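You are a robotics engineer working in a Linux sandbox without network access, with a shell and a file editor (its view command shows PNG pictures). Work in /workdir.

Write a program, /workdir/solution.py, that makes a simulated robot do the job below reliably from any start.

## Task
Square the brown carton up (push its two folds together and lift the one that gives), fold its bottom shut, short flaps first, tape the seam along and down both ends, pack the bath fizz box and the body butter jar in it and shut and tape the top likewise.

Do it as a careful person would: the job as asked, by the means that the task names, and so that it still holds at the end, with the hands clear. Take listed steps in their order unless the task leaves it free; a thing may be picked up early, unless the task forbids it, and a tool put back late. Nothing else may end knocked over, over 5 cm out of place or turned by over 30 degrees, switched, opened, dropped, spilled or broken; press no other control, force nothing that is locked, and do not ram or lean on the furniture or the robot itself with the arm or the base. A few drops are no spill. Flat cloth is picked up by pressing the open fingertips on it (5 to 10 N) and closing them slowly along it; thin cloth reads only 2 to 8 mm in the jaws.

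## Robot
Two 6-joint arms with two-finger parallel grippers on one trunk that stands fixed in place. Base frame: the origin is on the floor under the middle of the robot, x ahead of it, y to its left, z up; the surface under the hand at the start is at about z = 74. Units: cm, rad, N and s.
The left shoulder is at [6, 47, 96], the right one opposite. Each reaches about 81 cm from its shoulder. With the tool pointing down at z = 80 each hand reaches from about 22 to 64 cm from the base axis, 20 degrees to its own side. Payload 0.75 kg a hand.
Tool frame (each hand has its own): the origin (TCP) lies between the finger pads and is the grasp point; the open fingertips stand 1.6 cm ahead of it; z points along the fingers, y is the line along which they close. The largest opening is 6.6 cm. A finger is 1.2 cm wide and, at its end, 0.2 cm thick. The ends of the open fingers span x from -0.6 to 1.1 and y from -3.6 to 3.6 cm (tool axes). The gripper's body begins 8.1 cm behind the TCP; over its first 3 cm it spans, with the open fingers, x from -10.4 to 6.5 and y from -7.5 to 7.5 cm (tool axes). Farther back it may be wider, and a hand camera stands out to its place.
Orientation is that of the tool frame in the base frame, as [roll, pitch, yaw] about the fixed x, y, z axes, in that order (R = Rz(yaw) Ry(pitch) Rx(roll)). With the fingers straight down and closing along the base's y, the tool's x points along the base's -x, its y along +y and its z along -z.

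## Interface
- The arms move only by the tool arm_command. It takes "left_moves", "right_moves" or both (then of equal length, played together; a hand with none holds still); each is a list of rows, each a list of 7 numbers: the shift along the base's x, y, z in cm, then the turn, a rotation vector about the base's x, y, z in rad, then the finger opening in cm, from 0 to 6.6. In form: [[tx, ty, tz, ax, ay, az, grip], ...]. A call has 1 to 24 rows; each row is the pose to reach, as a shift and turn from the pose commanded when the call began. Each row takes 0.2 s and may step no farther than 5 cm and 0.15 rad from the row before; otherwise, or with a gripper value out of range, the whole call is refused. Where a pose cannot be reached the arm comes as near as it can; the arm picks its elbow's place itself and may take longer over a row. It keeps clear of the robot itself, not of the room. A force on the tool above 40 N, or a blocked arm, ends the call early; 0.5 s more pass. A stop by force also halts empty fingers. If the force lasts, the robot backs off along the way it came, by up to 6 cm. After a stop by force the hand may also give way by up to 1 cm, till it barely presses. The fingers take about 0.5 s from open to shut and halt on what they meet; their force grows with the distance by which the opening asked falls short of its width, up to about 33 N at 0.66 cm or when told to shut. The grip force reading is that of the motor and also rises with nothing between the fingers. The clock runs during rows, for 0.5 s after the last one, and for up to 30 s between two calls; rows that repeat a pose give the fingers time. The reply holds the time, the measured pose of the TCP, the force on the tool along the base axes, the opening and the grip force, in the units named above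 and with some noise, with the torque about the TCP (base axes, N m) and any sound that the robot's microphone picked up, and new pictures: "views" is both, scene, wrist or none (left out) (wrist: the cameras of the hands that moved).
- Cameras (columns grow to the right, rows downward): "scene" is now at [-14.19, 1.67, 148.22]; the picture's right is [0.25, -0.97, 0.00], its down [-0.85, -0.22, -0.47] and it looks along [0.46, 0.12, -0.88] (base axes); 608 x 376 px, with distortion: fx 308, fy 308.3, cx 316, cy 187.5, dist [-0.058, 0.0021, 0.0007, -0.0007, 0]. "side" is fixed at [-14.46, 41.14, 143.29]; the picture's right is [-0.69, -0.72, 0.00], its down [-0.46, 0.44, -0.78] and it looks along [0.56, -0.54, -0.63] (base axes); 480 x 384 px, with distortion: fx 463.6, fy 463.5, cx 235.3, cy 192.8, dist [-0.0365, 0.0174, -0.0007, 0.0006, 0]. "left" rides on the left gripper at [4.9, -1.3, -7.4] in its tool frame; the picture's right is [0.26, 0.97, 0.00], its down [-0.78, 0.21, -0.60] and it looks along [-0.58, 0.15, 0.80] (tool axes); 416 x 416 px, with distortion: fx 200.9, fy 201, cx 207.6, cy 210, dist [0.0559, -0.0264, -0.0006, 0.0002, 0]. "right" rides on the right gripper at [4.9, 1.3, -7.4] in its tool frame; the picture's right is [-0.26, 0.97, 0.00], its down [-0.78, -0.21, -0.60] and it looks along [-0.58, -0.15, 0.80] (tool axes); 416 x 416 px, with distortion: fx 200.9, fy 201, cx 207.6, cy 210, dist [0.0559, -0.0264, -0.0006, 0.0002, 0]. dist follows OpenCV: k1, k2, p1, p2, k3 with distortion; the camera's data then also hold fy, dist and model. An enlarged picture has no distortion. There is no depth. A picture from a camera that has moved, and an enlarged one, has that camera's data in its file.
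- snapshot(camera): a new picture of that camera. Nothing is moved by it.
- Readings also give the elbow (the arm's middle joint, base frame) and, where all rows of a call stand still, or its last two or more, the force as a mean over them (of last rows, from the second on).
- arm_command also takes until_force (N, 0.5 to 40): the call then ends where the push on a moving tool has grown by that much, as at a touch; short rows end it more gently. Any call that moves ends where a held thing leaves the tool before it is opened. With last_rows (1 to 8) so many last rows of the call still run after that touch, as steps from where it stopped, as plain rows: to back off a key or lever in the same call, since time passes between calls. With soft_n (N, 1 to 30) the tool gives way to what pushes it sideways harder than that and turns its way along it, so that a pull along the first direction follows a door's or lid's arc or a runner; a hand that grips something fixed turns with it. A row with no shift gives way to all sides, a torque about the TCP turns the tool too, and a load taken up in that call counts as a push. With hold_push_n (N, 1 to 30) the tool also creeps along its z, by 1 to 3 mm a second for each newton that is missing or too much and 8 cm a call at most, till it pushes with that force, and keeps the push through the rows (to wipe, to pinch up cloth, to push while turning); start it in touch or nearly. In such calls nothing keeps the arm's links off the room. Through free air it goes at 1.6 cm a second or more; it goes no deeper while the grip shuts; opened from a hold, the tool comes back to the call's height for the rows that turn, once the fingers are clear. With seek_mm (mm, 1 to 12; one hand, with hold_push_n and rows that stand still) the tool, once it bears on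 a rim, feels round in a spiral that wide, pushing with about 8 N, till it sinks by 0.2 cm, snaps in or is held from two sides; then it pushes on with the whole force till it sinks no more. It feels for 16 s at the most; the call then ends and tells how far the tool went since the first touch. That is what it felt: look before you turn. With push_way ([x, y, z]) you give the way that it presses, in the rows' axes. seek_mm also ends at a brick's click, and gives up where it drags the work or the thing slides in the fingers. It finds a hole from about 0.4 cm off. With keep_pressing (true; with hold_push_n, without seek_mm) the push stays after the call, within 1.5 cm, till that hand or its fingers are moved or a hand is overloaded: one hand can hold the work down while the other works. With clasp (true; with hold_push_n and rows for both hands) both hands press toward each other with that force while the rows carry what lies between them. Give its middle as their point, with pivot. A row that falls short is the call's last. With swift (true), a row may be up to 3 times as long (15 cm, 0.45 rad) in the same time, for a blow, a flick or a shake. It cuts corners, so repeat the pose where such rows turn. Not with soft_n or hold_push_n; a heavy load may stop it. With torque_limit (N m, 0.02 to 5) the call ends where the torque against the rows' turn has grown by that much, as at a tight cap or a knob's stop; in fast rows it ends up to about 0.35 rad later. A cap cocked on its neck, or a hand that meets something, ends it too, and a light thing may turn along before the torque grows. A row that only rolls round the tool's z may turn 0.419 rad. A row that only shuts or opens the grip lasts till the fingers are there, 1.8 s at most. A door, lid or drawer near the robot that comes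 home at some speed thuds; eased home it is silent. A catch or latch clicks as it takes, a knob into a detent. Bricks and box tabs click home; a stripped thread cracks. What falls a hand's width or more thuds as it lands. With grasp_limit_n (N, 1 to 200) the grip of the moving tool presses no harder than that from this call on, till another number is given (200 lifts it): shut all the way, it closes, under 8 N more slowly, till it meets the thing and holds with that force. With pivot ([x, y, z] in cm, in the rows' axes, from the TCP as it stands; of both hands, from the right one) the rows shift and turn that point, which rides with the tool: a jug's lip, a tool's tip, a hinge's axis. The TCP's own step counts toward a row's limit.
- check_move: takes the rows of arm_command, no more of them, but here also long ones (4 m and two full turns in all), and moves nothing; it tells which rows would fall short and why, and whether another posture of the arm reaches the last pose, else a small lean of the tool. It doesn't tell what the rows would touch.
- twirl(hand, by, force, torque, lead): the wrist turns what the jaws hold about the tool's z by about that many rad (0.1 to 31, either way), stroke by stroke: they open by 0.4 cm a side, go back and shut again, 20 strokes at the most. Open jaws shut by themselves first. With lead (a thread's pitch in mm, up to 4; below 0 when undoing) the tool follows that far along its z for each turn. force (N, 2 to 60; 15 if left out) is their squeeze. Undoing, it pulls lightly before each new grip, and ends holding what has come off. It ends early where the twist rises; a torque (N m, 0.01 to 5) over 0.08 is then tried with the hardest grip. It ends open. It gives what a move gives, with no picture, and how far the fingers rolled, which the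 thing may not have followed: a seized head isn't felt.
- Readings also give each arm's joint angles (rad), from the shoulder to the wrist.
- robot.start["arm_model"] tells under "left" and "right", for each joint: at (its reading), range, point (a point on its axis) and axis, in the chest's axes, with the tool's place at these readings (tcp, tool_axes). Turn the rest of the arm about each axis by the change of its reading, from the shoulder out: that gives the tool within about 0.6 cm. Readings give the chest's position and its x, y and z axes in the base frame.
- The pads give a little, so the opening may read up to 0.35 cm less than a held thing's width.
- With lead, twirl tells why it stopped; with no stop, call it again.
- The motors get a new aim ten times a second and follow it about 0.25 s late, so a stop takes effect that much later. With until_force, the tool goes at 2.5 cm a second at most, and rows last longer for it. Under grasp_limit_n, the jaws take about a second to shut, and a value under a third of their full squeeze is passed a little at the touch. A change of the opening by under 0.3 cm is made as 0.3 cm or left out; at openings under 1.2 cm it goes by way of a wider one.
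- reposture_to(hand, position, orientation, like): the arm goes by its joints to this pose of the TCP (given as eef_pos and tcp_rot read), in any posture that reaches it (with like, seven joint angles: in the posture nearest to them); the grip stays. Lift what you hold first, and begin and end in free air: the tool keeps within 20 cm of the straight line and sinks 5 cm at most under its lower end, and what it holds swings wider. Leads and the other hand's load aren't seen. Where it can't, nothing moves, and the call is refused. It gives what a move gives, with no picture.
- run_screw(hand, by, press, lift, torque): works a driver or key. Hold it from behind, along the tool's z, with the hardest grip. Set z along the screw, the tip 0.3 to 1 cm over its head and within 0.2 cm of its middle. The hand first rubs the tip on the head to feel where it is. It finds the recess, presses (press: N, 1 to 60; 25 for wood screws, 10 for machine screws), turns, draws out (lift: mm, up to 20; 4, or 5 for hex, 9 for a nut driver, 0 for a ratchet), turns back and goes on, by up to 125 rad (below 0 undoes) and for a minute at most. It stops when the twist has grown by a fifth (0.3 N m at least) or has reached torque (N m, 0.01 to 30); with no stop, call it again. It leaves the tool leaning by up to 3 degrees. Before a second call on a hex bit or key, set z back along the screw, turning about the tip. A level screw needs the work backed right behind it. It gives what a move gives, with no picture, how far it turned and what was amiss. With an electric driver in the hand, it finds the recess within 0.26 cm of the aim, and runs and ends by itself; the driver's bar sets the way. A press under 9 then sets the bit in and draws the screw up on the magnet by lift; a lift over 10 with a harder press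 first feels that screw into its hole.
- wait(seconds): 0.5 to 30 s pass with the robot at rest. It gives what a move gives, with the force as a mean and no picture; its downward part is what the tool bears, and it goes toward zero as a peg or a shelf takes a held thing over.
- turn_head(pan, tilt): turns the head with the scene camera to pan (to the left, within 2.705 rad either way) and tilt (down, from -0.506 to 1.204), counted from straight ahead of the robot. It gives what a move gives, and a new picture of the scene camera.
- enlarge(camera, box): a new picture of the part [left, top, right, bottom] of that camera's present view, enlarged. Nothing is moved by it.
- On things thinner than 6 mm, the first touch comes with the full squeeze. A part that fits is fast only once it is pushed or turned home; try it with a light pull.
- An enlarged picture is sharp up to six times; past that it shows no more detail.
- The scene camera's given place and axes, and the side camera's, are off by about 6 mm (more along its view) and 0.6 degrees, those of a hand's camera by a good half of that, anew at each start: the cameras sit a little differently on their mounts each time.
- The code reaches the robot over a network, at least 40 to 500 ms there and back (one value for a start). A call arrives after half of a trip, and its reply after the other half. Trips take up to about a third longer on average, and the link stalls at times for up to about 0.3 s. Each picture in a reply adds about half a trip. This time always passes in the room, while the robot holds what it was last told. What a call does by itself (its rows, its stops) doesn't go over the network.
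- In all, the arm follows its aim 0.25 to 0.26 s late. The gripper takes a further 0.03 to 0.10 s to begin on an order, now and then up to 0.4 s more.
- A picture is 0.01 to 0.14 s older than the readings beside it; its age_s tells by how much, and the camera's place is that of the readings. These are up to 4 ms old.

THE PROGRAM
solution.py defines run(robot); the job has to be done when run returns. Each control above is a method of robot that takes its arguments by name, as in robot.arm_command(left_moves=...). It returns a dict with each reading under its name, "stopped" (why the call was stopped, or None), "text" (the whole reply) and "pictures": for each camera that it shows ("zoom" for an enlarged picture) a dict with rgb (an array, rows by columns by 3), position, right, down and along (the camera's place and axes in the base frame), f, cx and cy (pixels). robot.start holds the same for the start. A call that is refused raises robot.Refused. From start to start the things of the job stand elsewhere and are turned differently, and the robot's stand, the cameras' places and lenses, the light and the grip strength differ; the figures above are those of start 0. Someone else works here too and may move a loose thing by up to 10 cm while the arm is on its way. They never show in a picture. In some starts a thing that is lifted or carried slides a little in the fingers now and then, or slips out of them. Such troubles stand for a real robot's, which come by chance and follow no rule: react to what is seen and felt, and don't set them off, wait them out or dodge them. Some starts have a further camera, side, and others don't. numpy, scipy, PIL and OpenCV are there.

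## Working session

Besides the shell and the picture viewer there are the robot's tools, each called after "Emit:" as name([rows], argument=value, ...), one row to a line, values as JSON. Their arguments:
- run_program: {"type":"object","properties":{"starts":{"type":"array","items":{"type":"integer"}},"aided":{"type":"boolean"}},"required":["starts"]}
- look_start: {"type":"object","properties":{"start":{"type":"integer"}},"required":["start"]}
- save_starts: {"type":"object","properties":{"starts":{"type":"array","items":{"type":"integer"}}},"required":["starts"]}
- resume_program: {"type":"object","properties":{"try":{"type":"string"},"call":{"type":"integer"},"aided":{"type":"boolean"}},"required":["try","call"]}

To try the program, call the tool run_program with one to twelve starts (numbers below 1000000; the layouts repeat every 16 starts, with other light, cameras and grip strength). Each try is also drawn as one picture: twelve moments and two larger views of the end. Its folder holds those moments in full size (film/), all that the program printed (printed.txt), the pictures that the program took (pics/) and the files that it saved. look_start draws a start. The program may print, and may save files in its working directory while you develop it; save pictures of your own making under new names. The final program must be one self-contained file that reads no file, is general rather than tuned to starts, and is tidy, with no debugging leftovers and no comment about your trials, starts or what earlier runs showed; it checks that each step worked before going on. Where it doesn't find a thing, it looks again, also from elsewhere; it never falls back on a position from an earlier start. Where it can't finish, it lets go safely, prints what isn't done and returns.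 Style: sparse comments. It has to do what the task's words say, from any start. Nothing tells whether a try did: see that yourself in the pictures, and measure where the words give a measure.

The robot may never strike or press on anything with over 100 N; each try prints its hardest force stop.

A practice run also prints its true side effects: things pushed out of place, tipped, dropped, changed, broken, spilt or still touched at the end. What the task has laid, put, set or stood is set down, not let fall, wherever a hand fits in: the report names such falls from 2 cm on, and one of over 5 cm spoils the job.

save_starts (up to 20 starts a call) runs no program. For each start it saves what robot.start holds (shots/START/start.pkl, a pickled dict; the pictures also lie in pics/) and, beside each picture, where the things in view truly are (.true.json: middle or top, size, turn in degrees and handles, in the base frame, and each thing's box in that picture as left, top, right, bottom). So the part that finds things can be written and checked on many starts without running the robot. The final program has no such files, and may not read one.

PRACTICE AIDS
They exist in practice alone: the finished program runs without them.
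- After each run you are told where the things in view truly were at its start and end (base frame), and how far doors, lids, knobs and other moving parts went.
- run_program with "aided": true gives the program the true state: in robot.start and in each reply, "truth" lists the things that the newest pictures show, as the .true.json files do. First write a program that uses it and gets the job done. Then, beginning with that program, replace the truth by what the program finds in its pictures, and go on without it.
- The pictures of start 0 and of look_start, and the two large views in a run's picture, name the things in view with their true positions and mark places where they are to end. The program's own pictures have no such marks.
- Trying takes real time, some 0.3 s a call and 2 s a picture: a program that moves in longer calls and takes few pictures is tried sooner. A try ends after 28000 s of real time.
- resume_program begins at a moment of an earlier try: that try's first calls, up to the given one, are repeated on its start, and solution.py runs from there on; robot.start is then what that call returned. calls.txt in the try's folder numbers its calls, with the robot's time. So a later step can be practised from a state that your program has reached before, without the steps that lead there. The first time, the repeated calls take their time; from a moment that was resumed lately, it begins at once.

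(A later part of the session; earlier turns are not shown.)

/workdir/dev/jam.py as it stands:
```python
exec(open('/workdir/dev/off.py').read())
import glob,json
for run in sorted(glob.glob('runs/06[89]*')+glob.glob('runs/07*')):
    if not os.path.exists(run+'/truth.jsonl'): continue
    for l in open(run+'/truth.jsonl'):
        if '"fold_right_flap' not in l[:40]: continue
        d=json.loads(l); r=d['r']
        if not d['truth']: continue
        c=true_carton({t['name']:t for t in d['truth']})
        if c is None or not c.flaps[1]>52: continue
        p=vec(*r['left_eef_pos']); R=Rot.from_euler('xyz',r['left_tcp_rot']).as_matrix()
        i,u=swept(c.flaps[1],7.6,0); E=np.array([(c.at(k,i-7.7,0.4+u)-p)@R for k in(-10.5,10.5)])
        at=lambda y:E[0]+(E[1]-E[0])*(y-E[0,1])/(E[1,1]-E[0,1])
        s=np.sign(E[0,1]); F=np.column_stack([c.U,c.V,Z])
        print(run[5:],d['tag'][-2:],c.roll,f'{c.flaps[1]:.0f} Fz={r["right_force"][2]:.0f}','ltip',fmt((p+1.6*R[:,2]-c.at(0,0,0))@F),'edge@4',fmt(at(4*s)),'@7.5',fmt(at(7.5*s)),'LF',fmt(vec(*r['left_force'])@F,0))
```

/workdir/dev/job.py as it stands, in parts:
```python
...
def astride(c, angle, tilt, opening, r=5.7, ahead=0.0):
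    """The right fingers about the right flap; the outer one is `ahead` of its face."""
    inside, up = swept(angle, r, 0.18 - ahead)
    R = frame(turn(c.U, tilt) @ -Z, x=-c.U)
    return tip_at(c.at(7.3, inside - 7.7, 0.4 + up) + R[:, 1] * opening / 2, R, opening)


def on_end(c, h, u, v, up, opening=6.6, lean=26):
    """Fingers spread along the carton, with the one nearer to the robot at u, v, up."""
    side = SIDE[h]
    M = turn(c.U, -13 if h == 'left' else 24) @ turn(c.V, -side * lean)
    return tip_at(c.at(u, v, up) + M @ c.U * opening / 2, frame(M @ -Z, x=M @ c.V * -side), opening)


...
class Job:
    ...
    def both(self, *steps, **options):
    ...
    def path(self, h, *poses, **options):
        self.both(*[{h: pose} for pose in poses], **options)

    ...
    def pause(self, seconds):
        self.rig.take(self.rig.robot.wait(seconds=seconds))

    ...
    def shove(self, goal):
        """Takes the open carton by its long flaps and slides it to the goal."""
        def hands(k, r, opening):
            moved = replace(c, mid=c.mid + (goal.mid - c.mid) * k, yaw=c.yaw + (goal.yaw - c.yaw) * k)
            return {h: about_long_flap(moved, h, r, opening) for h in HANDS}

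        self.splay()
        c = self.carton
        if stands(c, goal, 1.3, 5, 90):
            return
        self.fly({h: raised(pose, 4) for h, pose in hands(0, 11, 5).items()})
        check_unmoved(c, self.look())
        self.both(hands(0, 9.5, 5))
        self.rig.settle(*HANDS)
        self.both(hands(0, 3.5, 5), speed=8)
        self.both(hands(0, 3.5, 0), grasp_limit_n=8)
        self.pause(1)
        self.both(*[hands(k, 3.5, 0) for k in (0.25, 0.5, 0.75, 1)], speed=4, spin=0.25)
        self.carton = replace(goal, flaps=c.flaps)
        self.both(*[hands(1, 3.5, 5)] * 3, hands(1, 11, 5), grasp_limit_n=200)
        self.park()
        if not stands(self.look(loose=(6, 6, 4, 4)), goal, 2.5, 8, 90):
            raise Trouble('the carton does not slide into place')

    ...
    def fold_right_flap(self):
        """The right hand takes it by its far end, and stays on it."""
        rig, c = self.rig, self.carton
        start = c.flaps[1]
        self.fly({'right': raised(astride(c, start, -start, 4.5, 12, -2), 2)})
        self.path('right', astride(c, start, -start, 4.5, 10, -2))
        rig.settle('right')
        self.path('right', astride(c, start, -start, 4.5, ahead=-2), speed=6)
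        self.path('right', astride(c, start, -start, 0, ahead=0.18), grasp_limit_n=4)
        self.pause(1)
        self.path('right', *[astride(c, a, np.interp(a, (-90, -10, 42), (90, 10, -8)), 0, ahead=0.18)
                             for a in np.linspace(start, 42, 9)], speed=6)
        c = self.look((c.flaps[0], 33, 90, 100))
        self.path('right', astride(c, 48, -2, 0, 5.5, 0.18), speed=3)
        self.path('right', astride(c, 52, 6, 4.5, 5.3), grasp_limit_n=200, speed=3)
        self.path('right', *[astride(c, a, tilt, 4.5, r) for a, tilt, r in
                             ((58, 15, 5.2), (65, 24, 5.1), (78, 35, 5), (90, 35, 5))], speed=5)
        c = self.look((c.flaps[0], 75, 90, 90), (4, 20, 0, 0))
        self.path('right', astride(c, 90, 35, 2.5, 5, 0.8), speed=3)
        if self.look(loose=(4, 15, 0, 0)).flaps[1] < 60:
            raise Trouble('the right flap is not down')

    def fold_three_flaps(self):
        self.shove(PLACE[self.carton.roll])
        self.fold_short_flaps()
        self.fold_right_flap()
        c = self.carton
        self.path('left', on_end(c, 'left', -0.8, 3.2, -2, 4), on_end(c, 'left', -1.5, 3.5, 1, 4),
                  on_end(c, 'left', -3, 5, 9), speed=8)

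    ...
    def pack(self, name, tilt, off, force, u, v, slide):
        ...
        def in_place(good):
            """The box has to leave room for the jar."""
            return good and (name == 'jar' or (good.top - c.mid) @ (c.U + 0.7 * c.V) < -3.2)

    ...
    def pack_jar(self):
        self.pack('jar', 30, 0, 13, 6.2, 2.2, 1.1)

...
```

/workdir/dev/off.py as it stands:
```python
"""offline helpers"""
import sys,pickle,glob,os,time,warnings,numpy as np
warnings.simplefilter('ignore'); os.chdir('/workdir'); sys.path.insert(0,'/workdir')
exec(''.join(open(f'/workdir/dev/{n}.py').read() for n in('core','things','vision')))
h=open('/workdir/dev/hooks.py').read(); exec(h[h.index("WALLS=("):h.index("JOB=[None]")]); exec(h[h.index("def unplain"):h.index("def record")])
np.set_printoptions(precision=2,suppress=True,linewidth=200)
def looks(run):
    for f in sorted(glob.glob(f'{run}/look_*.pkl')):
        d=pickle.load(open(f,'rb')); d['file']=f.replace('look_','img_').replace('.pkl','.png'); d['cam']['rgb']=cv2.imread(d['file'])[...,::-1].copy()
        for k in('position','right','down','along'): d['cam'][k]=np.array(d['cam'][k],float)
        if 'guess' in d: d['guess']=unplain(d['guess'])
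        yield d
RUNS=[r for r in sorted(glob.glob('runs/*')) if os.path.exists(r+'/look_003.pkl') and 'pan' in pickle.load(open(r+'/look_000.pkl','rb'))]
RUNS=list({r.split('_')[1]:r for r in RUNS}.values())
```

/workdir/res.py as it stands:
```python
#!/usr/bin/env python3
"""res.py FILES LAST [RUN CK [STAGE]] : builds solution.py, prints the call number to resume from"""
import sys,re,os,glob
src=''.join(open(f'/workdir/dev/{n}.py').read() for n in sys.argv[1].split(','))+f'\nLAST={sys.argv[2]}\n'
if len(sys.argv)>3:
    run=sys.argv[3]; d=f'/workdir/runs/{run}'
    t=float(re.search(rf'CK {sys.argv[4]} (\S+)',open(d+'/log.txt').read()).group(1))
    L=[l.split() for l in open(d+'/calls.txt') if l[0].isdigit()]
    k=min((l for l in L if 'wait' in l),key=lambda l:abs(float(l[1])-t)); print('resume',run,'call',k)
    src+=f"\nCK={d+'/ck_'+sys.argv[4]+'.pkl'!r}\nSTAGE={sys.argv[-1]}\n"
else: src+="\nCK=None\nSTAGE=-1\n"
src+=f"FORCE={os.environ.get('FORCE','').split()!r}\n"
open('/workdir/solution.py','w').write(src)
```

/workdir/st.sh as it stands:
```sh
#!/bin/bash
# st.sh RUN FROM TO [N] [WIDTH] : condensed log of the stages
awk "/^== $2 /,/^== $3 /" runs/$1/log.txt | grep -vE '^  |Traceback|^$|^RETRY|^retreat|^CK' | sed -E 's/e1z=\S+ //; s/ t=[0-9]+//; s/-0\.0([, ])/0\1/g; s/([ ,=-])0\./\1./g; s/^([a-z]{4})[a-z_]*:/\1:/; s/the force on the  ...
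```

```bash
cd /workdir && sed -i "s/^import glob,json/import glob,json\nfmt=lambda v,d=1:','.join(f'{x:.{d}f}' for x in v)/" dev/jam.py && python3 dev/jam.py
```

```text
068_start16 13 90 67 Fz=21 ltip 1.4,0.9,-1.7 edge@4 2.8,4.0,-5.4 @7.5 2.9,7.5,-7.1 LF -5,9,2
068_start16 15 90 70 Fz=25 ltip 1.5,1.0,-1.9 edge@4 2.8,4.0,-5.2 @7.5 2.9,7.5,-6.9 LF -4,9,1
068_start16 18 90 90 Fz=15 ltip 0.4,3.2,10.6 edge@4 0.8,4.0,11.6 @7.5 1.1,7.5,10.0 LF 0,-1,-7
068_start16 13 270 81 Fz=10 ltip 1.3,2.1,-1.3 edge@4 2.9,4.0,-2.9 @7.5 2.9,7.5,-4.6 LF -8,8,5
068_start16 15 270 90 Fz=13 ltip 1.3,2.1,-1.3 edge@4 2.5,4.0,-1.6 @7.5 2.5,7.5,-3.3 LF -8,8,4
068_start16 18 270 90 Fz=14 ltip 0.2,3.6,10.5 edge@4 1.3,4.0,11.6 @7.5 1.4,7.5,9.9 LF -0,-1,-6
068_start19 13 90 87 Fz=10 ltip 1.6,2.1,-1.1 edge@4 2.5,4.0,-1.8 @7.5 2.4,7.5,-3.6 LF -8,9,4
068_start19 15 90 90 Fz=18 ltip 1.7,2.1,-1.1 edge@4 2.4,4.0,-1.4 @7.5 2.3,7.5,-3.2 LF -9,11,5
068_start19 18 90 90 Fz=14 ltip 0.1,4.2,10.6 edge@4 1.8,4.0,11.9 @7.5 1.9,7.5,10.2 LF 1,-1,-7
068_start19 13 270 82 Fz=11 ltip 1.3,2.2,-1.3 edge@4 3.1,4.0,-2.7 @7.5 3.3,7.5,-4.4 LF -8,6,4
068_start19 15 270 90 Fz=15 ltip 1.3,2.2,-1.3 edge@4 2.8,4.0,-1.6 @7.5 3.0,7.5,-3.3 LF -8,7,4
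068_start19 18 270 90 Fz=15 ltip -0.2,3.6,10.4 edge@4 1.3,4.0,11.5 @7.5 1.4,7.5,9.8 LF 1,-0,-7
068_start21 13 90 67 Fz=22 ltip 1.9,1.5,-1.7 edge@4 3.1,4.0,-5.4 @7.5 3.0,7.5,-7.2 LF -4,9,0
068_start21 15 90 69 Fz=23 ltip 2.0,1.6,-1.9 edge@4 3.1,4.0,-5.3 @7.5 3.0,7.5,-7.1 LF -3,8,-0
068_start21 18 90 90 Fz=12 ltip 0.5,3.7,10.7 edge@4 1.3,4.0,11.8 @7.5 1.4,7.5,10.1 LF -1,1,-7
068_start21 13 270 80 Fz=9 ltip 2.1,2.3,-1.4 edge@4 3.1,4.0,-3.1 @7.5 3.1,7.5,-4.8 LF -10,8,6
068_start21 15 270 89 Fz=9 ltip 2.1,2.3,-1.4 edge@4 2.7,4.0,-1.8 @7.5 2.7,7.5,-3.5 LF -10,8,4
068_start21 18 270 90 Fz=11 ltip 0.4,3.9,10.6 edge@4 1.6,4.0,11.7 @7.5 1.7,7.5,10.0 LF -1,-1,-6
068_start22 13 90 53 Fz=27 ltip 2.0,0.6,-1.9 edge@4 4.6,4.0,-6.8 @7.5 5.0,7.5,-8.4 LF -5,13,1
068_start22 15 90 56 Fz=31 ltip 2.1,0.8,-2.1 edge@4 4.4,4.0,-6.8 @7.5 4.8,7.5,-8.3 LF -3,12,0
068_start22 18 90 90 Fz=14 ltip 0.7,3.4,10.6 edge@4 1.0,4.0,11.6 @7.5 1.4,7.5,10.0 LF -0,1,-8
068_start26 13 90 81 Fz=12 ltip 1.7,1.2,-1.3 edge@4 2.1,4.0,-3.2 @7.5 2.1,7.5,-5.0 LF -5,7,4
068_start26 15 90 90 Fz=14 ltip 1.7,1.2,-1.3 edge@4 1.7,4.0,-1.8 @7.5 1.8,7.5,-3.5 LF -5,8,3
068_start26 18 90 90 Fz=14 ltip 0.1,3.4,10.6 edge@4 1.0,4.0,11.6 @7.5 1.1,7.5,10.0 LF 1,-3,-6
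068_start26 13 270 81 Fz=10 ltip 1.4,2.4,-1.4 edge@4 3.3,4.0,-2.9 @7.5 3.4,7.5,-4.6 LF -8,7,5
068_start26 15 270 91 Fz=11 ltip 1.4,2.4,-1.4 edge@4 2.9,4.0,-1.5 @7.5 3.0,7.5,-3.2 LF -7,8,6
068_start26 18 270 90 Fz=14 ltip -0.0,3.7,10.5 edge@4 1.4,4.0,11.6 @7.5 1.5,7.5,9.9 LF 1,-1,-7
068_start28 13 90 65 Fz=21 ltip 2.2,0.6,-1.4 edge@4 2.5,4.0,-5.5 @7.5 2.6,7.5,-7.2 LF -7,12,3
068_start28 15 90 66 Fz=26 ltip 2.2,0.6,-1.4 edge@4 2.5,4.0,-5.4 @7.5 2.5,7.5,-7.2 LF -6,12,4
068_start28 18 90 90 Fz=11 ltip 0.6,3.8,10.4 edge@4 1.4,4.0,11.5 @7.5 1.7,7.5,9.9 LF 0,-0,-8
068_start28 13 270 87 Fz=8 ltip 2.0,2.5,-1.3 edge@4 2.9,4.0,-2.0 @7.5 2.9,7.5,-3.7 LF -11,8,6
068_start28 15 270 90 Fz=16 ltip 2.0,2.5,-1.3 edge@4 2.8,4.0,-1.5 @7.5 2.8,7.5,-3.3 LF -9,7,6
068_start28 18 270 90 Fz=17 ltip -0.0,4.1,10.4 edge@4 1.8,4.0,11.6 @7.5 1.8,7.5,9.9 LF -1,-0,-7
069_start18 13 90 53 Fz=23 ltip 1.7,0.1,-1.7 edge@4 3.8,4.0,-6.9 @7.5 4.2,7.5,-8.5 LF -5,12,2
069_start18 15 90 57 Fz=27 ltip 1.8,0.3,-1.9 edge@4 3.6,4.0,-6.7 @7.5 3.8,7.5,-8.3 LF -4,12,1
069_start18 18 90 90 Fz=12 ltip 0.6,3.2,10.4 edge@4 0.9,4.0,11.4 @7.5 1.5,7.5,9.8 LF -0,-0,-7
069_start20 13 90 63 Fz=22 ltip 2.5,0.9,-1.7 edge@4 2.9,4.0,-6.0 @7.5 2.8,7.5,-7.8 LF -1,5,2
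069_start20 15 90 66 Fz=26 ltip 2.5,1.0,-1.9 edge@4 2.9,4.0,-6.0 @7.5 2.8,7.5,-7.7 LF 1,5,0
069_start20 18 90 90 Fz=12 ltip 0.4,4.0,10.8 edge@4 1.5,4.0,11.9 @7.5 1.7,7.5,10.3 LF -1,1,-7
069_start20 13 270 80 Fz=9 ltip 2.8,2.2,-1.1 edge@4 3.2,4.0,-2.8 @7.5 3.2,7.5,-4.6 LF -11,11,8
069_start20 15 270 90 Fz=10 ltip 2.8,2.2,-1.1 edge@4 2.7,4.0,-1.4 @7.5 2.8,7.5,-3.2 LF -10,11,7
069_start20 18 270 90 Fz=10 ltip 0.0,3.9,10.5 edge@4 1.6,4.0,11.6 @7.5 1.6,7.5,10.0 LF -1,0,-6
069_start22 13 90 60 Fz=24 ltip 1.9,1.1,-2.0 edge@4 3.9,4.0,-6.3 @7.5 4.1,7.5,-7.9 LF -5,12,0
069_start22 15 90 66 Fz=27 ltip 2.0,1.3,-2.2 edge@4 3.6,4.0,-5.8 @7.5 3.8,7.5,-7.4 LF -0,6,1
069_start22 18 90 90 Fz=13 ltip 0.7,3.4,10.6 edge@4 1.1,4.0,11.6 @7.5 1.4,7.5,10.1 LF -1,1,-7
069_start27 13 90 68 Fz=20 ltip 1.5,1.1,-1.6 edge@4 2.8,4.0,-5.3 @7.5 2.9,7.5,-7.0 LF -7,11,1
069_start27 15 90 70 Fz=23 ltip 1.5,1.2,-1.8 edge@4 2.8,4.0,-5.2 @7.5 2.8,7.5,-6.9 LF -5,10,0
069_start27 18 90 90 Fz=11 ltip 0.4,3.8,10.6 edge@4 1.5,4.0,11.7 @7.5 1.6,7.5,10.0 LF -2,-0,-8
069_start27 13 270 86 Fz=9 ltip 1.8,1.9,-1.4 edge@4 2.4,4.0,-2.4 @7.5 2.4,7.5,-4.1 LF -10,6,6
069_start27 15 270 90 Fz=15 ltip 1.8,1.9,-1.3 edge@4 2.3,4.0,-1.7 @7.5 2.3,7.5,-3.5 LF -10,8,5
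069_start27 18 270 90 Fz=14 ltip 0.1,4.2,10.5 edge@4 1.9,4.0,11.7 @7.5 1.9,7.5,10.0 LF -1,0,-8
069_start29 13 90 61 Fz=22 ltip 2.6,0.7,-1.2 edge@4 2.5,4.0,-5.7 @7.5 2.4,7.5,-7.5 LF -4,8,3
069_start29 15 90 62 Fz=27 ltip 2.6,0.6,-1.2 edge@4 2.5,4.0,-5.7 @7.5 2.3,7.5,-7.5 LF -4,10,3
069_start29 18 90 89 Fz=10 ltip 0.8,3.8,10.8 edge@4 1.5,4.0,11.8 @7.5 1.6,7.5,10.1 LF -0,-0,-6
069_start29 13 270 75 Fz=11 ltip 0.1,2.3,-1.5 edge@4 3.2,4.0,-3.8 @7.5 3.0,7.5,-5.6 LF -6,4,5
069_start29 15 270 86 Fz=10 ltip 0.0,2.3,-1.5 edge@4 2.7,4.0,-2.4 @7.5 2.5,7.5,-4.2 LF -6,5,8
069_start29 18 270 90 Fz=1 ltip -0.1,2.1,-0.8 edge@4 2.1,4.0,-0.9 @7.5 1.8,7.5,-2.4 LF 5,-2,1
069_start30 13 90 66 Fz=17 ltip 1.7,0.9,-1.5 edge@4 2.3,4.0,-5.5 @7.5 2.0,7.5,-7.3 LF -8,9,4
069_start30 15 90 69 Fz=22 ltip 1.7,1.0,-1.8 edge@4 2.3,4.0,-5.3 @7.5 2.1,7.5,-7.1 LF -6,9,1
069_start30 18 90 88 Fz=10 ltip 0.8,3.5,10.4 edge@4 1.3,4.0,11.2 @7.5 1.3,7.5,9.5 LF 1,-1,-7
069_start30 13 270 79 Fz=10 ltip 1.9,2.1,-1.3 edge@4 2.8,4.0,-3.3 @7.5 2.7,7.5,-5.0 LF -13,8,5
069_start30 15 270 88 Fz=10 ltip 1.9,2.1,-1.3 edge@4 2.4,4.0,-2.0 @7.5 2.3,7.5,-3.7 LF -13,8,6
069_start30 18 270 89 Fz=9 ltip 0.2,3.7,10.4 edge@4 1.5,4.0,11.3 @7.5 1.4,7.5,9.5 LF 0,-1,-6
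070_start22 15 270 66 Fz=25 ltip 2.0,1.8,-1.3 edge@4 3.9,4.0,-4.9 @7.5 4.1,7.5,-6.6 LF -8,11,5
070_start22 18 270 67 Fz=26 ltip 2.1,1.6,-1.3 edge@4 3.9,4.0,-4.7 @7.5 4.3,7.5,-6.4 LF -6,13,6
070_start22 15 270 66 Fz=26 ltip 1.9,1.8,-1.3 edge@4 3.9,4.0,-4.8 @7.5 4.1,7.5,-6.5 LF -10,11,6
070_start22 18 270 66 Fz=3 ltip 2.0,1.6,-1.3 edge@4 3.9,4.0,-4.8 @7.5 4.2,7.5,-6.5 LF 3,-2,5
070_start22 14 270 53 Fz=2 ltip 1.8,2.1,-1.3 edge@4 5.1,4.0,-6.2 @7.5 5.0,7.5,-7.9 LF -10,8,6
070_start22 15 270 67 Fz=25 ltip 1.9,2.1,-1.3 edge@4 4.0,4.0,-4.8 @7.5 4.0,7.5,-6.5 LF -8,10,4
070_start22 18 270 75 Fz=20 ltip 2.1,2.0,-1.4 edge@4 3.7,4.0,-3.7 @7.5 4.0,7.5,-5.3 LF -8,12,7
```

```bash
cd /workdir && for r in 069_start18 069_start27; do grep -E "^fold_(short|right)" runs/$r/log.txt | head -22 | cut -c1-170; echo; done
```

```text
fold_short_flaps:3 t=193 c=32.3,-5.8,85.9 y-14 th=88 F[-51 -50 0 1] | l -10.1,3.0,14.4 e=-0.2,-0.1,-0.0 F=-3,14,-4 | r 13.1,-4.1,10.8 e=-0.2,0.1,-0.1 F=-12,-8,-4 
fold_short_flaps:5 t=195 c=32.3,-5.8,85.9 y-14 th=88 F[-51 -50 0 1] | l -10.0,-0.2,1.4 e=-0.1,0.1,-0.3 F=1,-3,4 | r 13.2,-0.5,5.7 e=-0.0,0.2,-0.1 F=-13,-9,-3 
fold_short_flaps:6 t=196 c=32.3,-5.8,85.9 y-14 th=88 F[-51 -50 0 1] | l -10.0,-0.3,1.4 e=-0.1,0.0,-0.4 F=-3,10,-3 | r 13.3,-0.7,5.5 e=-0.0,0.0,-0.3 F=11,8,2 
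fold_short_flaps:7 t=198 c=32.4,-5.8,85.9 y-14 th=88 F[-51 -50 0 1] | l -8.2,-0.4,1.3 e=-0.2,-0.0,-0.1 F=-4,13,1 
fold_short_flaps:8 t=202 c=32.2,-5.9,85.9 y-14 th=88 F[-51 -50 108 1] | r 8.8,0.1,-1.3 e=-0.0,0.2,0.3 F=2,3,8 
fold_short_flaps:9 t=203 c=32.2,-5.9,85.9 y-14 th=88 F[-51 -50 109 1] | l -8.7,0.0,7.3 e=-0.1,0.0,0.0 F=-0,1,-6 
fold_short_flaps:10 t=206 c=32.8,-5.3,85.9 y-18 th=93 F[-51 -50 109 83] | l -2.3,1.2,2.3 e=-0.3,-0.4,0.6 F=-0,-5,8 
fold_short_flaps:11 t=209 c=32.8,-5.3,85.9 y-18 th=92 F[-51 -50 109 105] | l 1.3,1.9,-1.6 e=-0.0,-0.0,0.1 F=-6,13,3 
fold_short_flaps:12 t=211 c=32.8,-5.3,85.9 y-18 th=92 F[-51 -50 91 105] | r 11.8,-7.4,9.0 e=-0.1,0.0,0.2 F=14,8,1 
fold_short_flaps:13 t=215 c=32.8,-5.3,85.9 y-18 th=92 F[-51 -50 91 105] | r 8.1,-16.8,11.7 e=-0.2,0.0,0.8 F=9,4,2 
fold_right_flap:4 t=219 c=32.8,-5.3,85.9 y-18 th=92 F[-51 -50 91 105] | r 7.5,-16.8,10.9 e=-0.1,-0.0,0.7 F=8,3,1 
fold_right_flap:5 t=220 c=32.8,-5.3,85.9 y-18 th=92 F[-51 -50 91 105] | r 7.5,-15.5,6.7 e=-0.1,-0.2,-0.2 F=2,-1,6 
fold_right_flap:6 t=221 c=32.8,-5.3,85.9 y-18 th=92 F[-51 -50 91 105] | r 7.6,-15.2,6.8 e=0.1,0.0,-0.2 F=-8,-4,-2 
fold_right_flap:7 t=222 c=32.8,-5.3,85.9 y-18 th=92 F[-51 -50 91 105] | r 7.4,-11.9,4.2 e=-0.0,0.1,0.1 F=-7,-5,1 
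fold_right_flap:8 t=224 c=32.8,-5.4,85.9 y-18 th=92 F[-51 -53 91 105] | r 7.6,-11.9,4.0 e=0.2,0.0,-0.1 F=-1,-2,4 o=1.4/0 
fold_right_flap:10 t=231 c=33.3,-3.8,85.9 y-12 th=87 F[-51 24 90 103] | r 6.5,-6.1,5.2 e=-0.3,0.3,0.6 F=-9,-11,5 o=0.9/5 
fold_right_flap:12 t=232 c=33.5,-3.4,85.9 y-8 th=87 F[-51 19 91 103] | r 6.5,-5.5,4.7 e=0.0,-0.1,0.3 F=11,12,3 
fold_right_flap:13 t=235 c=33.5,-3.5,85.9 y-8 th=88 F[-51 53 92 103] | r 6.9,-3.8,4.2 e=0.3,0.6,2.5 F=-3,-2,23 
fold_right_flap:15 t=236 c=33.5,-3.5,85.9 y-9 th=88 F[-51 57 94 105] | r 7.1,-3.6,4.0 e=0.4,0.6,3.2 F=-4,-3,27 
fold_right_flap:18 t=239 c=33.1,-4.3,85.9 y-9 th=90 F[-51 90 90 90] | l 0.6,3.2,10.4 e=-0.0,0.0,0.0 F=-0,-0,-7 

fold_short_flaps:3 t=211 c=31.9,-7.0,85.9 y-16 th=92 F[-50 -49 0 0] | l -10.2,3.3,14.4 e=-0.2,0.0,-0.0 F=-3,15,-5 | r 13.4,-3.9,10.8 e=0.1,-0.0,-0.1 F=-12,-7,-3 
fold_short_flaps:5 t=214 c=31.9,-7.0,85.9 y-16 th=92 F[-50 -49 0 0] | l -10.1,-0.2,1.5 e=-0.1,0.0,-0.2 F=1,-4,4 | r 13.2,-0.4,5.7 e=-0.0,0.1,-0.1 F=-11,-8,-1 
fold_short_flaps:6 t=216 c=31.9,-7.0,85.9 y-16 th=92 F[-50 -49 0 0] | l -10.1,-0.3,1.6 e=-0.1,-0.1,-0.1 F=-2,8,-5 | r 13.2,-0.3,5.7 e=-0.0,0.1,-0.1 F=-12,-6,-3 
fold_short_flaps:7 t=217 c=31.9,-7.0,85.9 y-16 th=92 F[-50 -49 0 0] | l -8.1,-0.2,1.3 e=-0.1,0.1,-0.1 F=-4,14,0 
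fold_short_flaps:8 t=221 c=31.7,-7.0,86.1 y-16 th=88 F[-49 -49 95 0] | r 8.6,0.1,-1.3 e=-0.2,0.2,0.2 F=2,2,7 
fold_short_flaps:9 t=223 c=31.7,-7.0,86.1 y-16 th=88 F[-49 -49 96 0] | l -8.6,0.2,7.2 e=-0.0,0.0,-0.1 F=-1,1,-8 
fold_short_flaps:10 t=226 c=32.7,-6.5,85.9 y-20 th=92 F[-49 -49 96 84] | l -2.7,1.2,2.4 e=-0.4,-0.4,0.7 F=-1,-6,9 
fold_short_flaps:11 t=229 c=32.7,-6.5,85.9 y-20 th=92 F[-50 -49 96 107] | l 0.9,1.8,-1.3 e=-0.2,-0.1,0.3 F=-8,14,4 
fold_short_flaps:12 t=231 c=32.6,-6.6,85.9 y-20 th=92 F[-51 -49 92 107] | r 11.6,-7.4,9.0 e=-0.0,-0.1,0.1 F=12,7,0 
fold_short_flaps:13 t=235 c=32.6,-6.6,85.9 y-20 th=92 F[-51 -49 92 107] | r 7.8,-16.7,11.6 e=-0.2,0.0,0.7 F=9,4,2 
fold_right_flap:4 t=240 c=32.6,-6.6,85.9 y-20 th=92 F[-51 -49 92 107] | r 7.6,-16.7,11.0 e=-0.1,-0.1,0.7 F=10,4,0 
fold_right_flap:5 t=241 c=32.6,-6.6,85.9 y-20 th=92 F[-51 -49 92 107] | r 7.4,-15.1,7.0 e=-0.1,0.0,-0.0 F=1,-1,6 
fold_right_flap:6 t=242 c=32.6,-6.6,85.9 y-20 th=92 F[-51 -49 92 107] | r 7.5,-15.0,7.1 e=-0.0,0.1,0.1 F=-8,-2,-3 
fold_right_flap:7 t=244 c=32.6,-6.6,85.9 y-20 th=92 F[-51 -49 92 107] | r 7.6,-11.9,4.1 e=0.1,-0.1,-0.0 F=-7,-6,1 
fold_right_flap:8 t=245 c=32.6,-6.6,85.9 y-20 th=92 F[-51 -49 92 107] | r 7.6,-11.8,4.0 e=0.1,0.0,-0.1 F=-1,-1,2 o=3.4/0 
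fold_right_flap:10 t=251 c=32.7,-6.2,85.9 y-20 th=91 F[-49 35 91 106] | r 8.0,-4.3,5.1 e=0.4,-0.3,0.4 F=-7,-12,4 o=1.1/5 
fold_right_flap:12 t=252 c=32.9,-5.6,85.9 y-17 th=89 F[-49 32 92 105] | r 7.5,-3.8,4.7 e=0.1,-0.3,0.2 F=12,11,3 
fold_right_flap:13 t=255 c=32.9,-5.6,85.9 y-16 th=88 F[-50 68 94 107] | r 7.1,-2.1,3.2 e=0.0,0.5,1.6 F=-2,1,20 
fold_right_flap:15 t=256 c=33.0,-5.6,86.0 y-16 th=88 F[-52 70 95 109] | r 7.1,-2.0,3.1 e=0.1,0.6,2.3 F=-3,-0,23 
fold_right_flap:18 t=260 c=32.4,-6.0,85.9 y-16 th=91 F[-49 90 90 90] | l 0.4,3.8,10.6 e=-0.2,0.1,0.2 F=-2,0,-8 
fold_short_flaps:3 t=716 c=36.6,-4.6,78.6 y-20 th=90 F[-49 -51 -0 0] | l -9.9,3.4,14.3 e=-0.1,0.1,-0.1 F=1,-2,5 | r 13.4,-4.0,11.0 e=0.0,0.0,0.1 F=-12,-7,-1 
fold_short_flaps:5 t=718 c=36.6,-4.6,78.6 y-20 th=90 F[-49 -51 -0 0] | l -9.9,0.1,1.7 e=-0.0,0.2,-0.0 F=-2,10,2 | r 13.3,-0.4,5.8 e=-0.0,0.2,-0.1 F=-12,-8,0 
```

```bash
cd /workdir && cp dev/job.py dev/job_070.py && python3 - <<'E'
s=open('dev/job.py').read()
def rep(a,b):
    global s
    assert s.count(a)==1,(a,s.count(a)); s=s.replace(a,b)
rep("""        self.pause(1)
        self.path('right', *[astride(c, a, np.interp(a, (-90""","""        self.pause(1)
        self.path('left', on_end(c, 'left', -1.3, 3.8, -3.1), speed=3)
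        self.path('right', *[astride(c, a, np.interp(a, (-90""")
rep("""        self.path('right', astride(c, 48, -2, 0, 5.5, 0.18), speed=3)
""","""        self.both({'left': on_end(c, 'left', -1.3, 3.8, -3.1), 'right': astride(c, 48, -2, 0, 5.5, 0.18)}, speed=3)
""")
rep("on_end(c, 'left', -0.8, 3.2, -2, 4), on_end(c, 'left', -1.5, 3.5, 1, 4)","on_end(c, 'left', -0.8, 3.6, -2, 4), on_end(c, 'left', -1.5, 3.6, 1, 4)")
rep("(c.U + 0.7 * c.V) < -3.2","(c.U + 0.4 * c.V) < -2.3")
rep("self.pack('jar', 30, 0, 13, 6.2, 2.2, 1.1)","self.pack('jar', 30, 0, 13, 6.2, 2.2, 1.4)")
open('dev/job.py','w').write(s)
E
cat tw.py mv.py; grep -h "^CK" runs/069_start24/log.txt | head -3; ./res.py core,things,vision,job,hooks 5 069_start24 2 2
```

```text
#!/usr/bin/env python3
"""tw.py RUN.. : roller track on the walls and top"""
import sys,re,glob
for d in sys.argv[1:]:
  for f in sorted(glob.glob(f'/workdir/runs/{d}*/log.txt')):
    st=0; out={}
    for l in open(f):
        if l.startswith('== '): st=int(l.split()[1])
        if st not in(7,18): continue
        m=re.search(r'roller (\S+) d=\S+ lean=(\S+) T=(\S+)',l); h=re.search(r'heard=(.*)',l)
        if l.startswith('RETRY'): out.setdefault(st,[]).append('RETRY')
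        if not m: continue
        u,v,z=map(float,m.group(1).split(','))
        near=abs(u)<12.35 and z<2.2 and abs(v)<3
        if near or h:
            s=f'{u:.0f},{v:.1f},{z:.1f}' + (f'/T{float(m.group(3)):.1f}' if abs(u)>11 else '') + ('['+h.group(1).strip().replace('rip','r').replace('snap','S')+']' if h else '')
            out.setdefault(st,[]).append(s.replace('0.','.'))
    for st,o in out.items(): print(f.split('/')[3][-7:],st,' '.join(o))
#!/usr/bin/env python3
"""mv.py RUN.. : where the standing carton moved"""
import sys,re,glob
for d in sys.argv[1:]:
  for f in sorted(glob.glob(f'/workdir/runs/{d}*/log.txt')):
    out=[]; last=None; st=0
    for l in open(f):
        if l.startswith('== '): st=int(l.split()[1])
        m=re.match(r'(\S+) t=\d+ c=([-\d.]+),([-\d.]+),\S+ y(\S+) th=(\S+)',l)
        if not m or st<2: continue
        c=[float(x) for x in m.groups()[1:]]
        if st in(2,9): last=c; continue
        if last and (abs(c[0]-last[0])+abs(c[1]-last[1])>0.7 or abs(c[2]-last[2])>2.5):
            out.append(f"{st}.{m.group(1)[:4]+m.group(1)[m.group(1).rfind('_' if '_' in m.group(1) else ':'):]} {c[0]-last[0]:.1f},{c[1]-last[1]:.1f},{c[2]-last[2]:.0f}>{c[0]:.0f}"); last=c
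    print(f.split('/')[3],' | '.join(out))
CK 0 23.1
CK 1 156.2
CK 2 254.6
resume 069_start24 call ['180', '254.6', 's', 'wait']
```

```bash
cd /workdir && sed -i 's/in(7,18)/in(5,12)/' tw.py && sed -i 's/in(2,9)/in(2,7)/' mv.py
```

```text
(no output)
```

Emit:
resume_program(try="069_start24", call=180, aided=true)

```text
start 24: the program ran to its end; ended at 436 s after 109 calls; force stops 0; side effects: order gun is still touched; picture: runs/071_start24/film.png
truly, at the start (base frame, cm): brown carton middle [37.6, -7.6, 74.2], turned 17.0 degrees; bath fizz box middle [44.8, 20.8, 77.4], turned -92.0 degrees; brown carton inside top [38.6, -11.2, 81.8], turned 17.0 degrees; body butter jar middle [35.8, 21.7, 77.6], turned -95.0 degrees; brown carton left bottom flap middle [36.9, -15.9, 74.8], turned to 0.0 degrees (shut 90.0, open 0.0); brown carton front bottom flap middle [39.9, -15.4, 74.2], turned to 0.0 degrees (shut 90.0, open 0.0); brown carton left wall middle [34.7, -8.5, 74.8], turned to 2.0 degrees (shut 90.0, open 0.0); order board middle [40.0, 21.3, 74.4], turned -95.0 degrees; brown carton back bottom flap middle [54.3, -11.1, 75.1], turned to 0.0 degrees (shut 90.0, open 0.0); brown carton left top flap middle [32.5, -1.1, 74.8], turned to 0.0 degrees (shut 90.0, open 0.0); brown carton front top flap middle [35.2, 0.1, 74.2], turned to 0.0 degrees (shut 90.0, open 0.0); brown carton back wall middle [51.9, -3.3, 75.1], turned to 178.0 degrees (shut 90.0, open 0.0); brown carton back top flap middle [49.6, 4.5, 75.1], turned to 0.0 degrees (shut 90.0, open 0.0); red tape gun middle [41.0, -48.0, 76.9], turned 10.0 degrees; carton leaflet middle [78.3, -12.9, 87.3], turned -101.0 degrees
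truly, at the end (base frame, cm): brown carton middle [35.8, 2.6, 85.9], turned 162.0 degrees; bath fizz box middle [44.8, 20.8, 77.4], turned -92.0 degrees; brown carton inside top [33.5, -4.7, 89.6], turned 162.0 degrees; body butter jar middle [35.8, 21.7, 77.6], turned -95.0 degrees; red tape gun middle [35.6, -25.3, 111.4], turned 93.0 degrees; brown carton front bottom flap middle [34.7, -1.1, 90.2], turned to 90.3 degrees (shut 90.0, open 0.0); brown carton right bottom flap middle [26.8, -2.7, 89.8], turned to 90.0 degrees (shut 90.0, open 0.0); brown carton right wall middle [23.2, -1.5, 85.9], turned to 88.8 degrees (shut 90.0, open 0.0); brown carton back bottom flap middle [32.1, -8.3, 90.2], turned to 90.2 degrees (shut 90.0, open 0.0); brown carton left bottom flap middle [40.0, -6.7, 89.8], turned to 90.0 degrees (shut 90.0, open 0.0); brown carton back wall middle [30.9, -12.0, 85.9], turned to 91.2 degrees (shut 90.0, open 0.0); order board middle [40.0, 21.3, 74.4], turned -95.0 degrees; brown carton front top flap middle [35.9, 2.6, 77.8], turned to -0.5 degrees (shut 90.0, open 0.0); brown carton right top flap middle [23.2, -1.4, 78.2], turned to -0.3 degrees (shut 90.0, open 0.0); brown carton left wall middle [43.6, -7.9, 85.9], turned to 88.8 degrees (shut 90.0, open 0.0); brown carton back top flap middle [31.0, -11.9, 77.8], turned to 1.7 degrees (shut 90.0, open 0.0)
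truly, parts that move: brown carton left bottom flap turns from 90 (shut) to 0 (open) degrees: 0 at the start, 0 to 90 on the way, 90 at the end; brown carton front bottom flap turns from 90 (shut) to 0 (open) degrees: 0 at the start, -107.4 to 90.3 on the way, 90.3 at the end; brown carton left wall turns from 90 (shut) to 0 (open) degrees: 2 at the start, 2 to 135 on the way, 88.8 at the end; brown carton back bottom flap turns from 90 (shut) to 0 (open) degrees: 0 at the start, -94.3 to 90.3 on the way, 90.2 at the end; brown carton left top flap turns from 90 (shut) to 0 (open) degrees: 0 at the start, 0 to 0.4 on the way, 0.3 at the end; brown carton front top flap turns from 90 (shut) to 0 (open) degrees: 0 at the start, -6.6 to 9.9 on the way, -0.5 at the end; brown carton back wall turns from 90 (shut) to 0 (open) degrees: 178 at the start, 45 to 178 on the way, 91.2 at the end; brown carton back top flap turns from 90 (shut) to 0 (open) degrees: 0 at the start, -1.7 to 8.7 on the way, 1.7 at the end
done
```

```bash
cd /workdir && python3 dev/jam.py | grep ^071; ./tw.py 071; ./mv.py 071; grep -E "^fold_right" runs/071_start24/log.txt | cut -c1-200 | tail -8; grep -h "^CK" runs/069_start18/log.txt | tail -2; ./res.py core,things,vision,job,hooks 7 069_start18 8 6
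```

```text
071_start24 16 90 82 Fz=9 ltip 2.2,3.6,-0.7 edge@4 4.4,4.0,-1.8 @7.5 4.5,7.5,-3.5 LF 11,-8,1
071_start24 19 90 90 Fz=13 ltip 2.3,3.1,-0.7 edge@4 3.8,4.0,-0.7 @7.5 4.1,7.5,-2.3 LF 10,-7,-0
start24 5 12,.2,-6.2/T-.9 12,-.1,-4.0/T-.9 12,.2,-3.9/T-.8[r] 12,.1,-.7/T-.9[r] 12,.2,-.8/T-.8 9,.1,1.7[r] 6,.0,1.8[r] 1,-.3,1.8[r] 1,-.4,1.8 1,-.3,1.8 1,1.0,1.7 -5,1.0,1.7[r, r] -11,.6,1.5[r, r] -12,-1.3,-.9/T.3 -12,.5,-1.4/T1.0[r] -12,.6,-2.9/T.9[r] -12,.4,-3.0/T1.0 -12,.7,-4.3/T1.0[r] 2,-16.9,7.8[S]
071_start24 
fold_right_flap:7 t=303 c=32.9,-5.8,85.9 y-25 th=92 F[-54 -46 88 101] | r 7.4,-11.6,4.4 e=0.0,-0.1,-0.0 F=-7,-6,1 
fold_right_flap:8 t=304 c=32.9,-5.8,85.9 y-25 th=92 F[-54 -46 88 101] | r 7.6,-11.6,4.3 e=0.2,-0.1,-0.1 F=-3,-2,2 o=3.3/0 
fold_right_flap:10 t=307 c=33.1,-5.4,86.1 y-25 th=92 F[-53 -48 87 100] pitch=-88 | l 1.7,3.3,-0.6 e=-0.2,-0.4,1.1 F=7,-16,3 
fold_right_flap:11 t=311 c=33.2,-4.9,85.9 y-25 th=91 F[-53 25 86 98] | r 7.9,-4.7,5.2 e=0.5,-0.2,0.6 F=-9,-12,4 o=0.7/6 
fold_right_flap:14 t=313 c=33.2,-4.2,85.8 y-25 th=90 F[-53 26 86 98] | l 2.1,3.4,-0.8 e=0.2,-0.1,0.9 F=8,-16,2 | r 7.7,-4.4,5.1 e=0.2,-0.3,1.0 F=10,10,8 o=1.0/5 
fold_right_flap:15 t=314 c=33.3,-4.0,86.0 y-24 th=90 F[-53 35 86 98] | r 7.5,-2.5,4.3 e=0.0,-0.3,0.3 F=12,11,5 
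fold_right_flap:16 t=316 c=33.3,-4.2,85.9 y-23 th=90 F[-53 82 89 98] | r 7.3,-1.5,2.2 e=0.0,0.2,0.3 F=-2,1,9 
fold_right_flap:19 t=318 c=33.5,-3.9,85.9 y-20 th=89 F[-53 90 90 97] | r 7.1,-2.2,1.0 e=0.0,-0.0,0.5 F=-4,-4,13 
CK 7 453.2
CK 8 479.4
resume 069_start18 call ['281', '479.4', 's', 'wait']
```

```bash
cd /workdir && ./st.sh 071_start24 3 4 60 190 | sed -n 1,50p
```

```text
== 3 fold_three_flaps
SEE carton splay:2 32,-6,-15,-1,-2,7,-1,3 err -.2,0,-.4,.7 F-2,7,-1,nan
spla:12 c=32.0,-6.2 y-15 F[0 0 0 1] | l -.2,4.2,13.0 e=-.2,-.3,-.1 F=-8,12,-2 | r -.3,-4.6,13.0 e=-.1,.1,0 F=-7,-10,-3 
SEE carton splay:13 32,-6,-15,-1,-2,7,-1,3 err -.2,0,-.4,.6 F-2,7,-1,2
spla:14 c=32.0,-6.1 y-15 F[-2 0 0 1] | l -.5,4.2,5.4 e=-.4,-.1,.3 F=2,-3,7 | r -.5,-4.6,5.1 e=-.2,.2,.1 F=0,3,7 
spla:15 c=32.1,-6.1 y-15 F[-3 -1 0 1] | l -.4,4.2,5.0 e=-.2,-.2,-.1 F=-11,13,0 | r -.2,-4.8,5.1 e=.0,-.1,.0 F=-1,1,5 
spla:16 c=32.0,-6.2 y-18 th=92 F[-107 -94 0 1] | l -.8,12.8,-.3 e=-.1,-.4,.1 F=1,-3,8 | r .7,-13.1,-.1 e=.1,.1,.4 F=1,2,10 
spla:17 c=32.0,-6.4 y-18 F[-54 -46 0 1] | l -1.1,11.8,13.6 e=-.1,.1,.1 F=-1,1,-7 | r .2,-11.5,13.5 e=-.2,0,.1 F=-0,1,-7 
spla:18 c=32.0,-6.4 y-18 F[-54 -46 0 1] | l -12.3,24.0,15.9 e=-.2,.2,.3 F=8,-9,3 | r 2.9,-22.2,15.9 e=-.1,.1,.2 F=9,6,4 
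SEE carton splay:19 32,-6,-18,0,-55,-45,-1,3 err -.1,.1,.0,-.9 F-1,2,-1,2
fold:3 c=32.0,-6.4 y-18 F[-54 -46 0 1] | l -10.2,3.2,14.4 e=0,-.1,0 F=-3,12,-4 | r 13.0,-3.8,10.9 e=0,.1,.0 F=-12,-8,-3 
SEE carton fold_short_flaps:4 32,-6,-18,-0,-55,-45,-1,3 err -.2,.1,.3,-.8 F-1,2,-1,2
fold:5 c=32.0,-6.4 y-18 F[-54 -46 0 1] | l -10.3,-.3,1.6 e=-.1,-.1,-.1 F=1,-2,5 | r 13.1,-.3,5.8 e=.1,.1,0 F=-7,-6,1 
fold:6 c=32.0,-6.4 y-18 F[-54 -46 0 1] | l -10.2,-.2,1.4 e=0,.0,-.3 F=1,-10,1 | r 13.0,-.3,5.7 e=0,.2,-.1 F=4,2,1 
fold:7 c=32.2,-6.5 y-18 F[-54 -46 0 1] | l -8.4,-.4,1.6 e=-.2,-.2,.2 F=-4,14,-0 
fold:8 c=32.0,-6.6 y-19 th=85 F[-54 -46 80 1] | r 8.2,.4,-1.1 e=-.2,.2,.5 F=2,2,9 
fold:9 c=32.0,-6.6 y-19 th=85 F[-54 -46 81 1] | l -9.1,.2,7.3 e=0,.1,0 F=-0,-0,-6 
fold:10 c=32.9,-5.8 y-25 th=92 F[-54 -46 82 90] | l -2.9,1.0,2.0 e=-.3,-.3,.3 F=-1,-4,8 
SEE carton fold_short_flaps:11 33,-6,-24,0,-55,-45,85,90 err 0,.0,.5,-2.2 F-1,2,3,-0
fold:12 c=32.9,-5.8 y-25 th=92 F[-54 -46 83 101] | l .5,2.3,-.2 e=-.1,-.3,.4 F=-8,12,2 
SEE carton fold_short_flaps:13 33,-6,-25,0,-55,-45,85,90 err -.1,.1,.4,-2.4 F-1,2,2,-11
fold:14 c=32.9,-5.8 y-25 th=92 F[-54 -46 88 101] | l 1.6,2.3,-.8 e=-.1,-.3,.8 F=-8,12,5 
fold:15 c=32.9,-5.8 y-25 th=92 F[-54 -46 88 101] | r 11.5,-7.4,9.0 e=.0,-.1,.1 F=13,7,1 
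fold:16 c=32.9,-5.8 y-25 th=92 F[-54 -46 88 101] | r 7.1,-16.6,11.5 e=-.2,0,.6 F=10,5,3 
SEE carton fold_short_flaps:17 33,-6,-25,0,-57,-46,93,95 err 0,.1,.5,-2.3 F-3,1,5,-5
fold:4 c=32.9,-5.8 y-25 th=92 F[-54 -46 88 101] | r 7.3,-16.1,11.6 e=-.1,.0,.7 F=9,5,3 
fold:5 c=32.9,-5.8 y-25 th=92 F[-54 -46 88 101] | r 7.2,-14.5,7.6 e=-.2,.2,.2 F=2,-1,6 
fold:6 c=32.9,-5.8 y-25 th=92 F[-54 -46 88 101] | r 7.2,-14.6,7.4 e=-.2,.0,-.1 F=0,2,5 
fold:7 c=32.9,-5.8 y-25 th=92 F[-54 -46 88 101] | r 7.4,-11.6,4.4 e=.0,-.1,0 F=-7,-6,1 
fold:8 c=32.9,-5.8 y-25 th=92 F[-54 -46 88 101] | r 7.6,-11.6,4.3 e=.2,-.1,-.1 F=-3,-2,2 o=3.3/0 
fold:10 c=33.1,-5.4,86.1 y-25 th=92 F[-53 -48 87 100] pitch=-88 | l 1.7,3.3,-.6 e=-.2,-.4,1.1 F=7,-16,3 
fold:11 c=33.2,-4.9 y-25 F[-53 25 86 98] | r 7.9,-4.7,5.2 e=.5,-.2,.6 F=-9,-12,4 o=.7/6 
SEE carton fold_right_flap:13 33,-5,-25,0,-57,33,90,100 err -.1,.1,.2,-1.3 F-3,8,4,2
fold:14 c=33.2,-4.2,85.8 y-25 F[-53 26 86 98] | l 2.1,3.4,-.8 e=.2,-.1,.9 F=8,-16,2 | r 7.7,-4.4,5.1 e=.2,-.3,1.0 F=10,10,8 o=1.0/5 
fold:15 c=33.3,-4.0,86.0 y-24 F[-53 35 86 98] | r 7.5,-2.5,4.3 e=.0,-.3,.3 F=12,11,5 
fold:16 c=33.3,-4.2 y-23 F[-53 82 89 98] | r 7.3,-1.5,2.2 e=.0,.2,.3 F=-2,1,9 
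SEE carton fold_right_flap:18 33,-4,-22,0,-52,85,90,90 err .0,.1,.6,-.1 F2,3,1,-8
fold:19 c=33.5,-3.9 y-20 F[-53 90 90 97] | r 7.1,-2.2,1.0 e=.0,0,.5 F=-4,-4,13 
SEE carton fold_right_flap:20 33,-4,-19,0,-54,89,90,90 err .0,0,.3,-.9 F-1,-1,0,-7
fold:5 c=33.4,-3.9 y-19 F[-53 90 90 90] | l .0,5.2,10.6 e=-.1,-.1,.2 F=-0,-1,-7 
== 4 fold_left_flap
```

Emit:
resume_program(try="069_start18", call=281, aided=true)

```text
start 18: the program ran to its end; ended at 611 s after 94 calls; force stops 0; side effects: none; picture: runs/072_start18/film.png
truly, at the start (base frame, cm): brown carton middle [33.7, -7.3, 74.2], turned -97.0 degrees; bath fizz box middle [45.5, 19.2, 77.4], turned -84.0 degrees; brown carton inside top [30.0, -6.8, 81.8], turned -97.0 degrees; body butter jar middle [36.4, 18.8, 77.6], turned -87.0 degrees; brown carton left wall middle [34.1, -4.3, 74.8], turned to 2.0 degrees (shut 90.0, open 0.0); brown carton back wall middle [31.8, -22.2, 75.1], turned to 178.0 degrees (shut 90.0, open 0.0); brown carton front bottom flap middle [25.6, -6.3, 74.2], turned to 0.0 degrees (shut 90.0, open 0.0); brown carton left bottom flap middle [26.4, -3.3, 74.8], turned to 0.0 degrees (shut 90.0, open 0.0); brown carton front top flap middle [41.8, -8.3, 74.2], turned to 0.0 degrees (shut 90.0, open 0.0); brown carton left top flap middle [41.7, -5.3, 74.8], turned to 0.0 degrees (shut 90.0, open 0.0); brown carton back bottom flap middle [23.8, -21.1, 75.1], turned to 0.0 degrees (shut 90.0, open 0.0); brown carton back top flap middle [39.9, -23.2, 75.1], turned to 0.0 degrees (shut 90.0, open 0.0); order board middle [40.7, 19.0, 74.4], turned -87.0 degrees; carton leaflet middle [72.0, -5.1, 87.3], turned -105.0 degrees; red tape gun middle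 [41.0, -48.0, 76.9], turned 10.0 degrees
truly, at the end (base frame, cm): brown carton middle [35.0, 2.6, 78.5], turned -18.0 degrees; bath fizz box middle [45.5, 19.2, 77.4], turned -84.0 degrees; brown carton inside top [32.7, -4.7, 74.8], turned -18.0 degrees; body butter jar middle [36.2, 18.0, 77.6], turned -88.0 degrees; brown carton back top flap middle [29.9, -11.8, 86.6], turned to 1.4 degrees (shut 90.0, open 0.0); brown carton front top flap middle [35.0, 2.5, 86.6], turned to 0.7 degrees (shut 90.0, open 0.0); brown carton left top flap middle [22.3, -1.4, 86.2], turned to 1.1 degrees (shut 90.0, open 0.0); brown carton right top flap middle [42.6, -7.9, 86.2], turned to 1.1 degrees (shut 90.0, open 0.0); brown carton back wall middle [29.9, -11.9, 78.5], turned to 88.3 degrees (shut 90.0, open 0.0); order board middle [40.7, 19.0, 74.4], turned -87.0 degrees; brown carton left wall middle [22.3, -1.4, 78.5], turned to 91.7 degrees (shut 90.0, open 0.0); red tape gun middle [40.0, -47.9, 76.9], turned 15.0 degrees; brown carton right wall middle [42.6, -8.0, 78.5], turned to 91.7 degrees (shut 90.0, open 0.0); brown carton back bottom flap middle [31.1, -8.3, 74.2], turned to 90.2 degrees (shut 90.0, open 0.0); brown carton front bottom flap middle [33.9, -1.1, 74.2], turned to 90.2 degrees (shut 90.0, open 0.0); brown carton left bottom flap middle [25.9, -2.7, 74.6], turned to 89.9 degrees (shut 90.0, open 0.0)
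truly, parts that move: brown carton left wall turns from 90 (shut) to 0 (open) degrees: 2 at the start, 2 to 135 on the way, 91.7 at the end; brown carton back wall turns from 90 (shut) to 0 (open) degrees: 178 at the start, 45 to 178 on the way, 88.3 at the end; brown carton front bottom flap turns from 90 (shut) to 0 (open) degrees: 0 at the start, -102.3 to 90.3 on the way, 90.2 at the end; brown carton left bottom flap turns from 90 (shut) to 0 (open) degrees: 0 at the start, 0 to 109.1 on the way, 89.9 at the end; brown carton front top flap turns from 90 (shut) to 0 (open) degrees: 0 at the start, -4.6 to 3.8 on the way, 0.7 at the end; brown carton left top flap turns from 90 (shut) to 0 (open) degrees: 0 at the start, 0 to 4.4 on the way, 1.1 at the end; brown carton back bottom flap turns from 90 (shut) to 0 (open) degrees: 0 at the start, -100.2 to 90.3 on the way, 90.2 at the end; brown carton back top flap turns from 90 (shut) to 0 (open) degrees: 0 at the start, -2.4 to 8.4 on the way, 1.4 at the end
retry t=555 turn_over the carton does not stand top up
done
```

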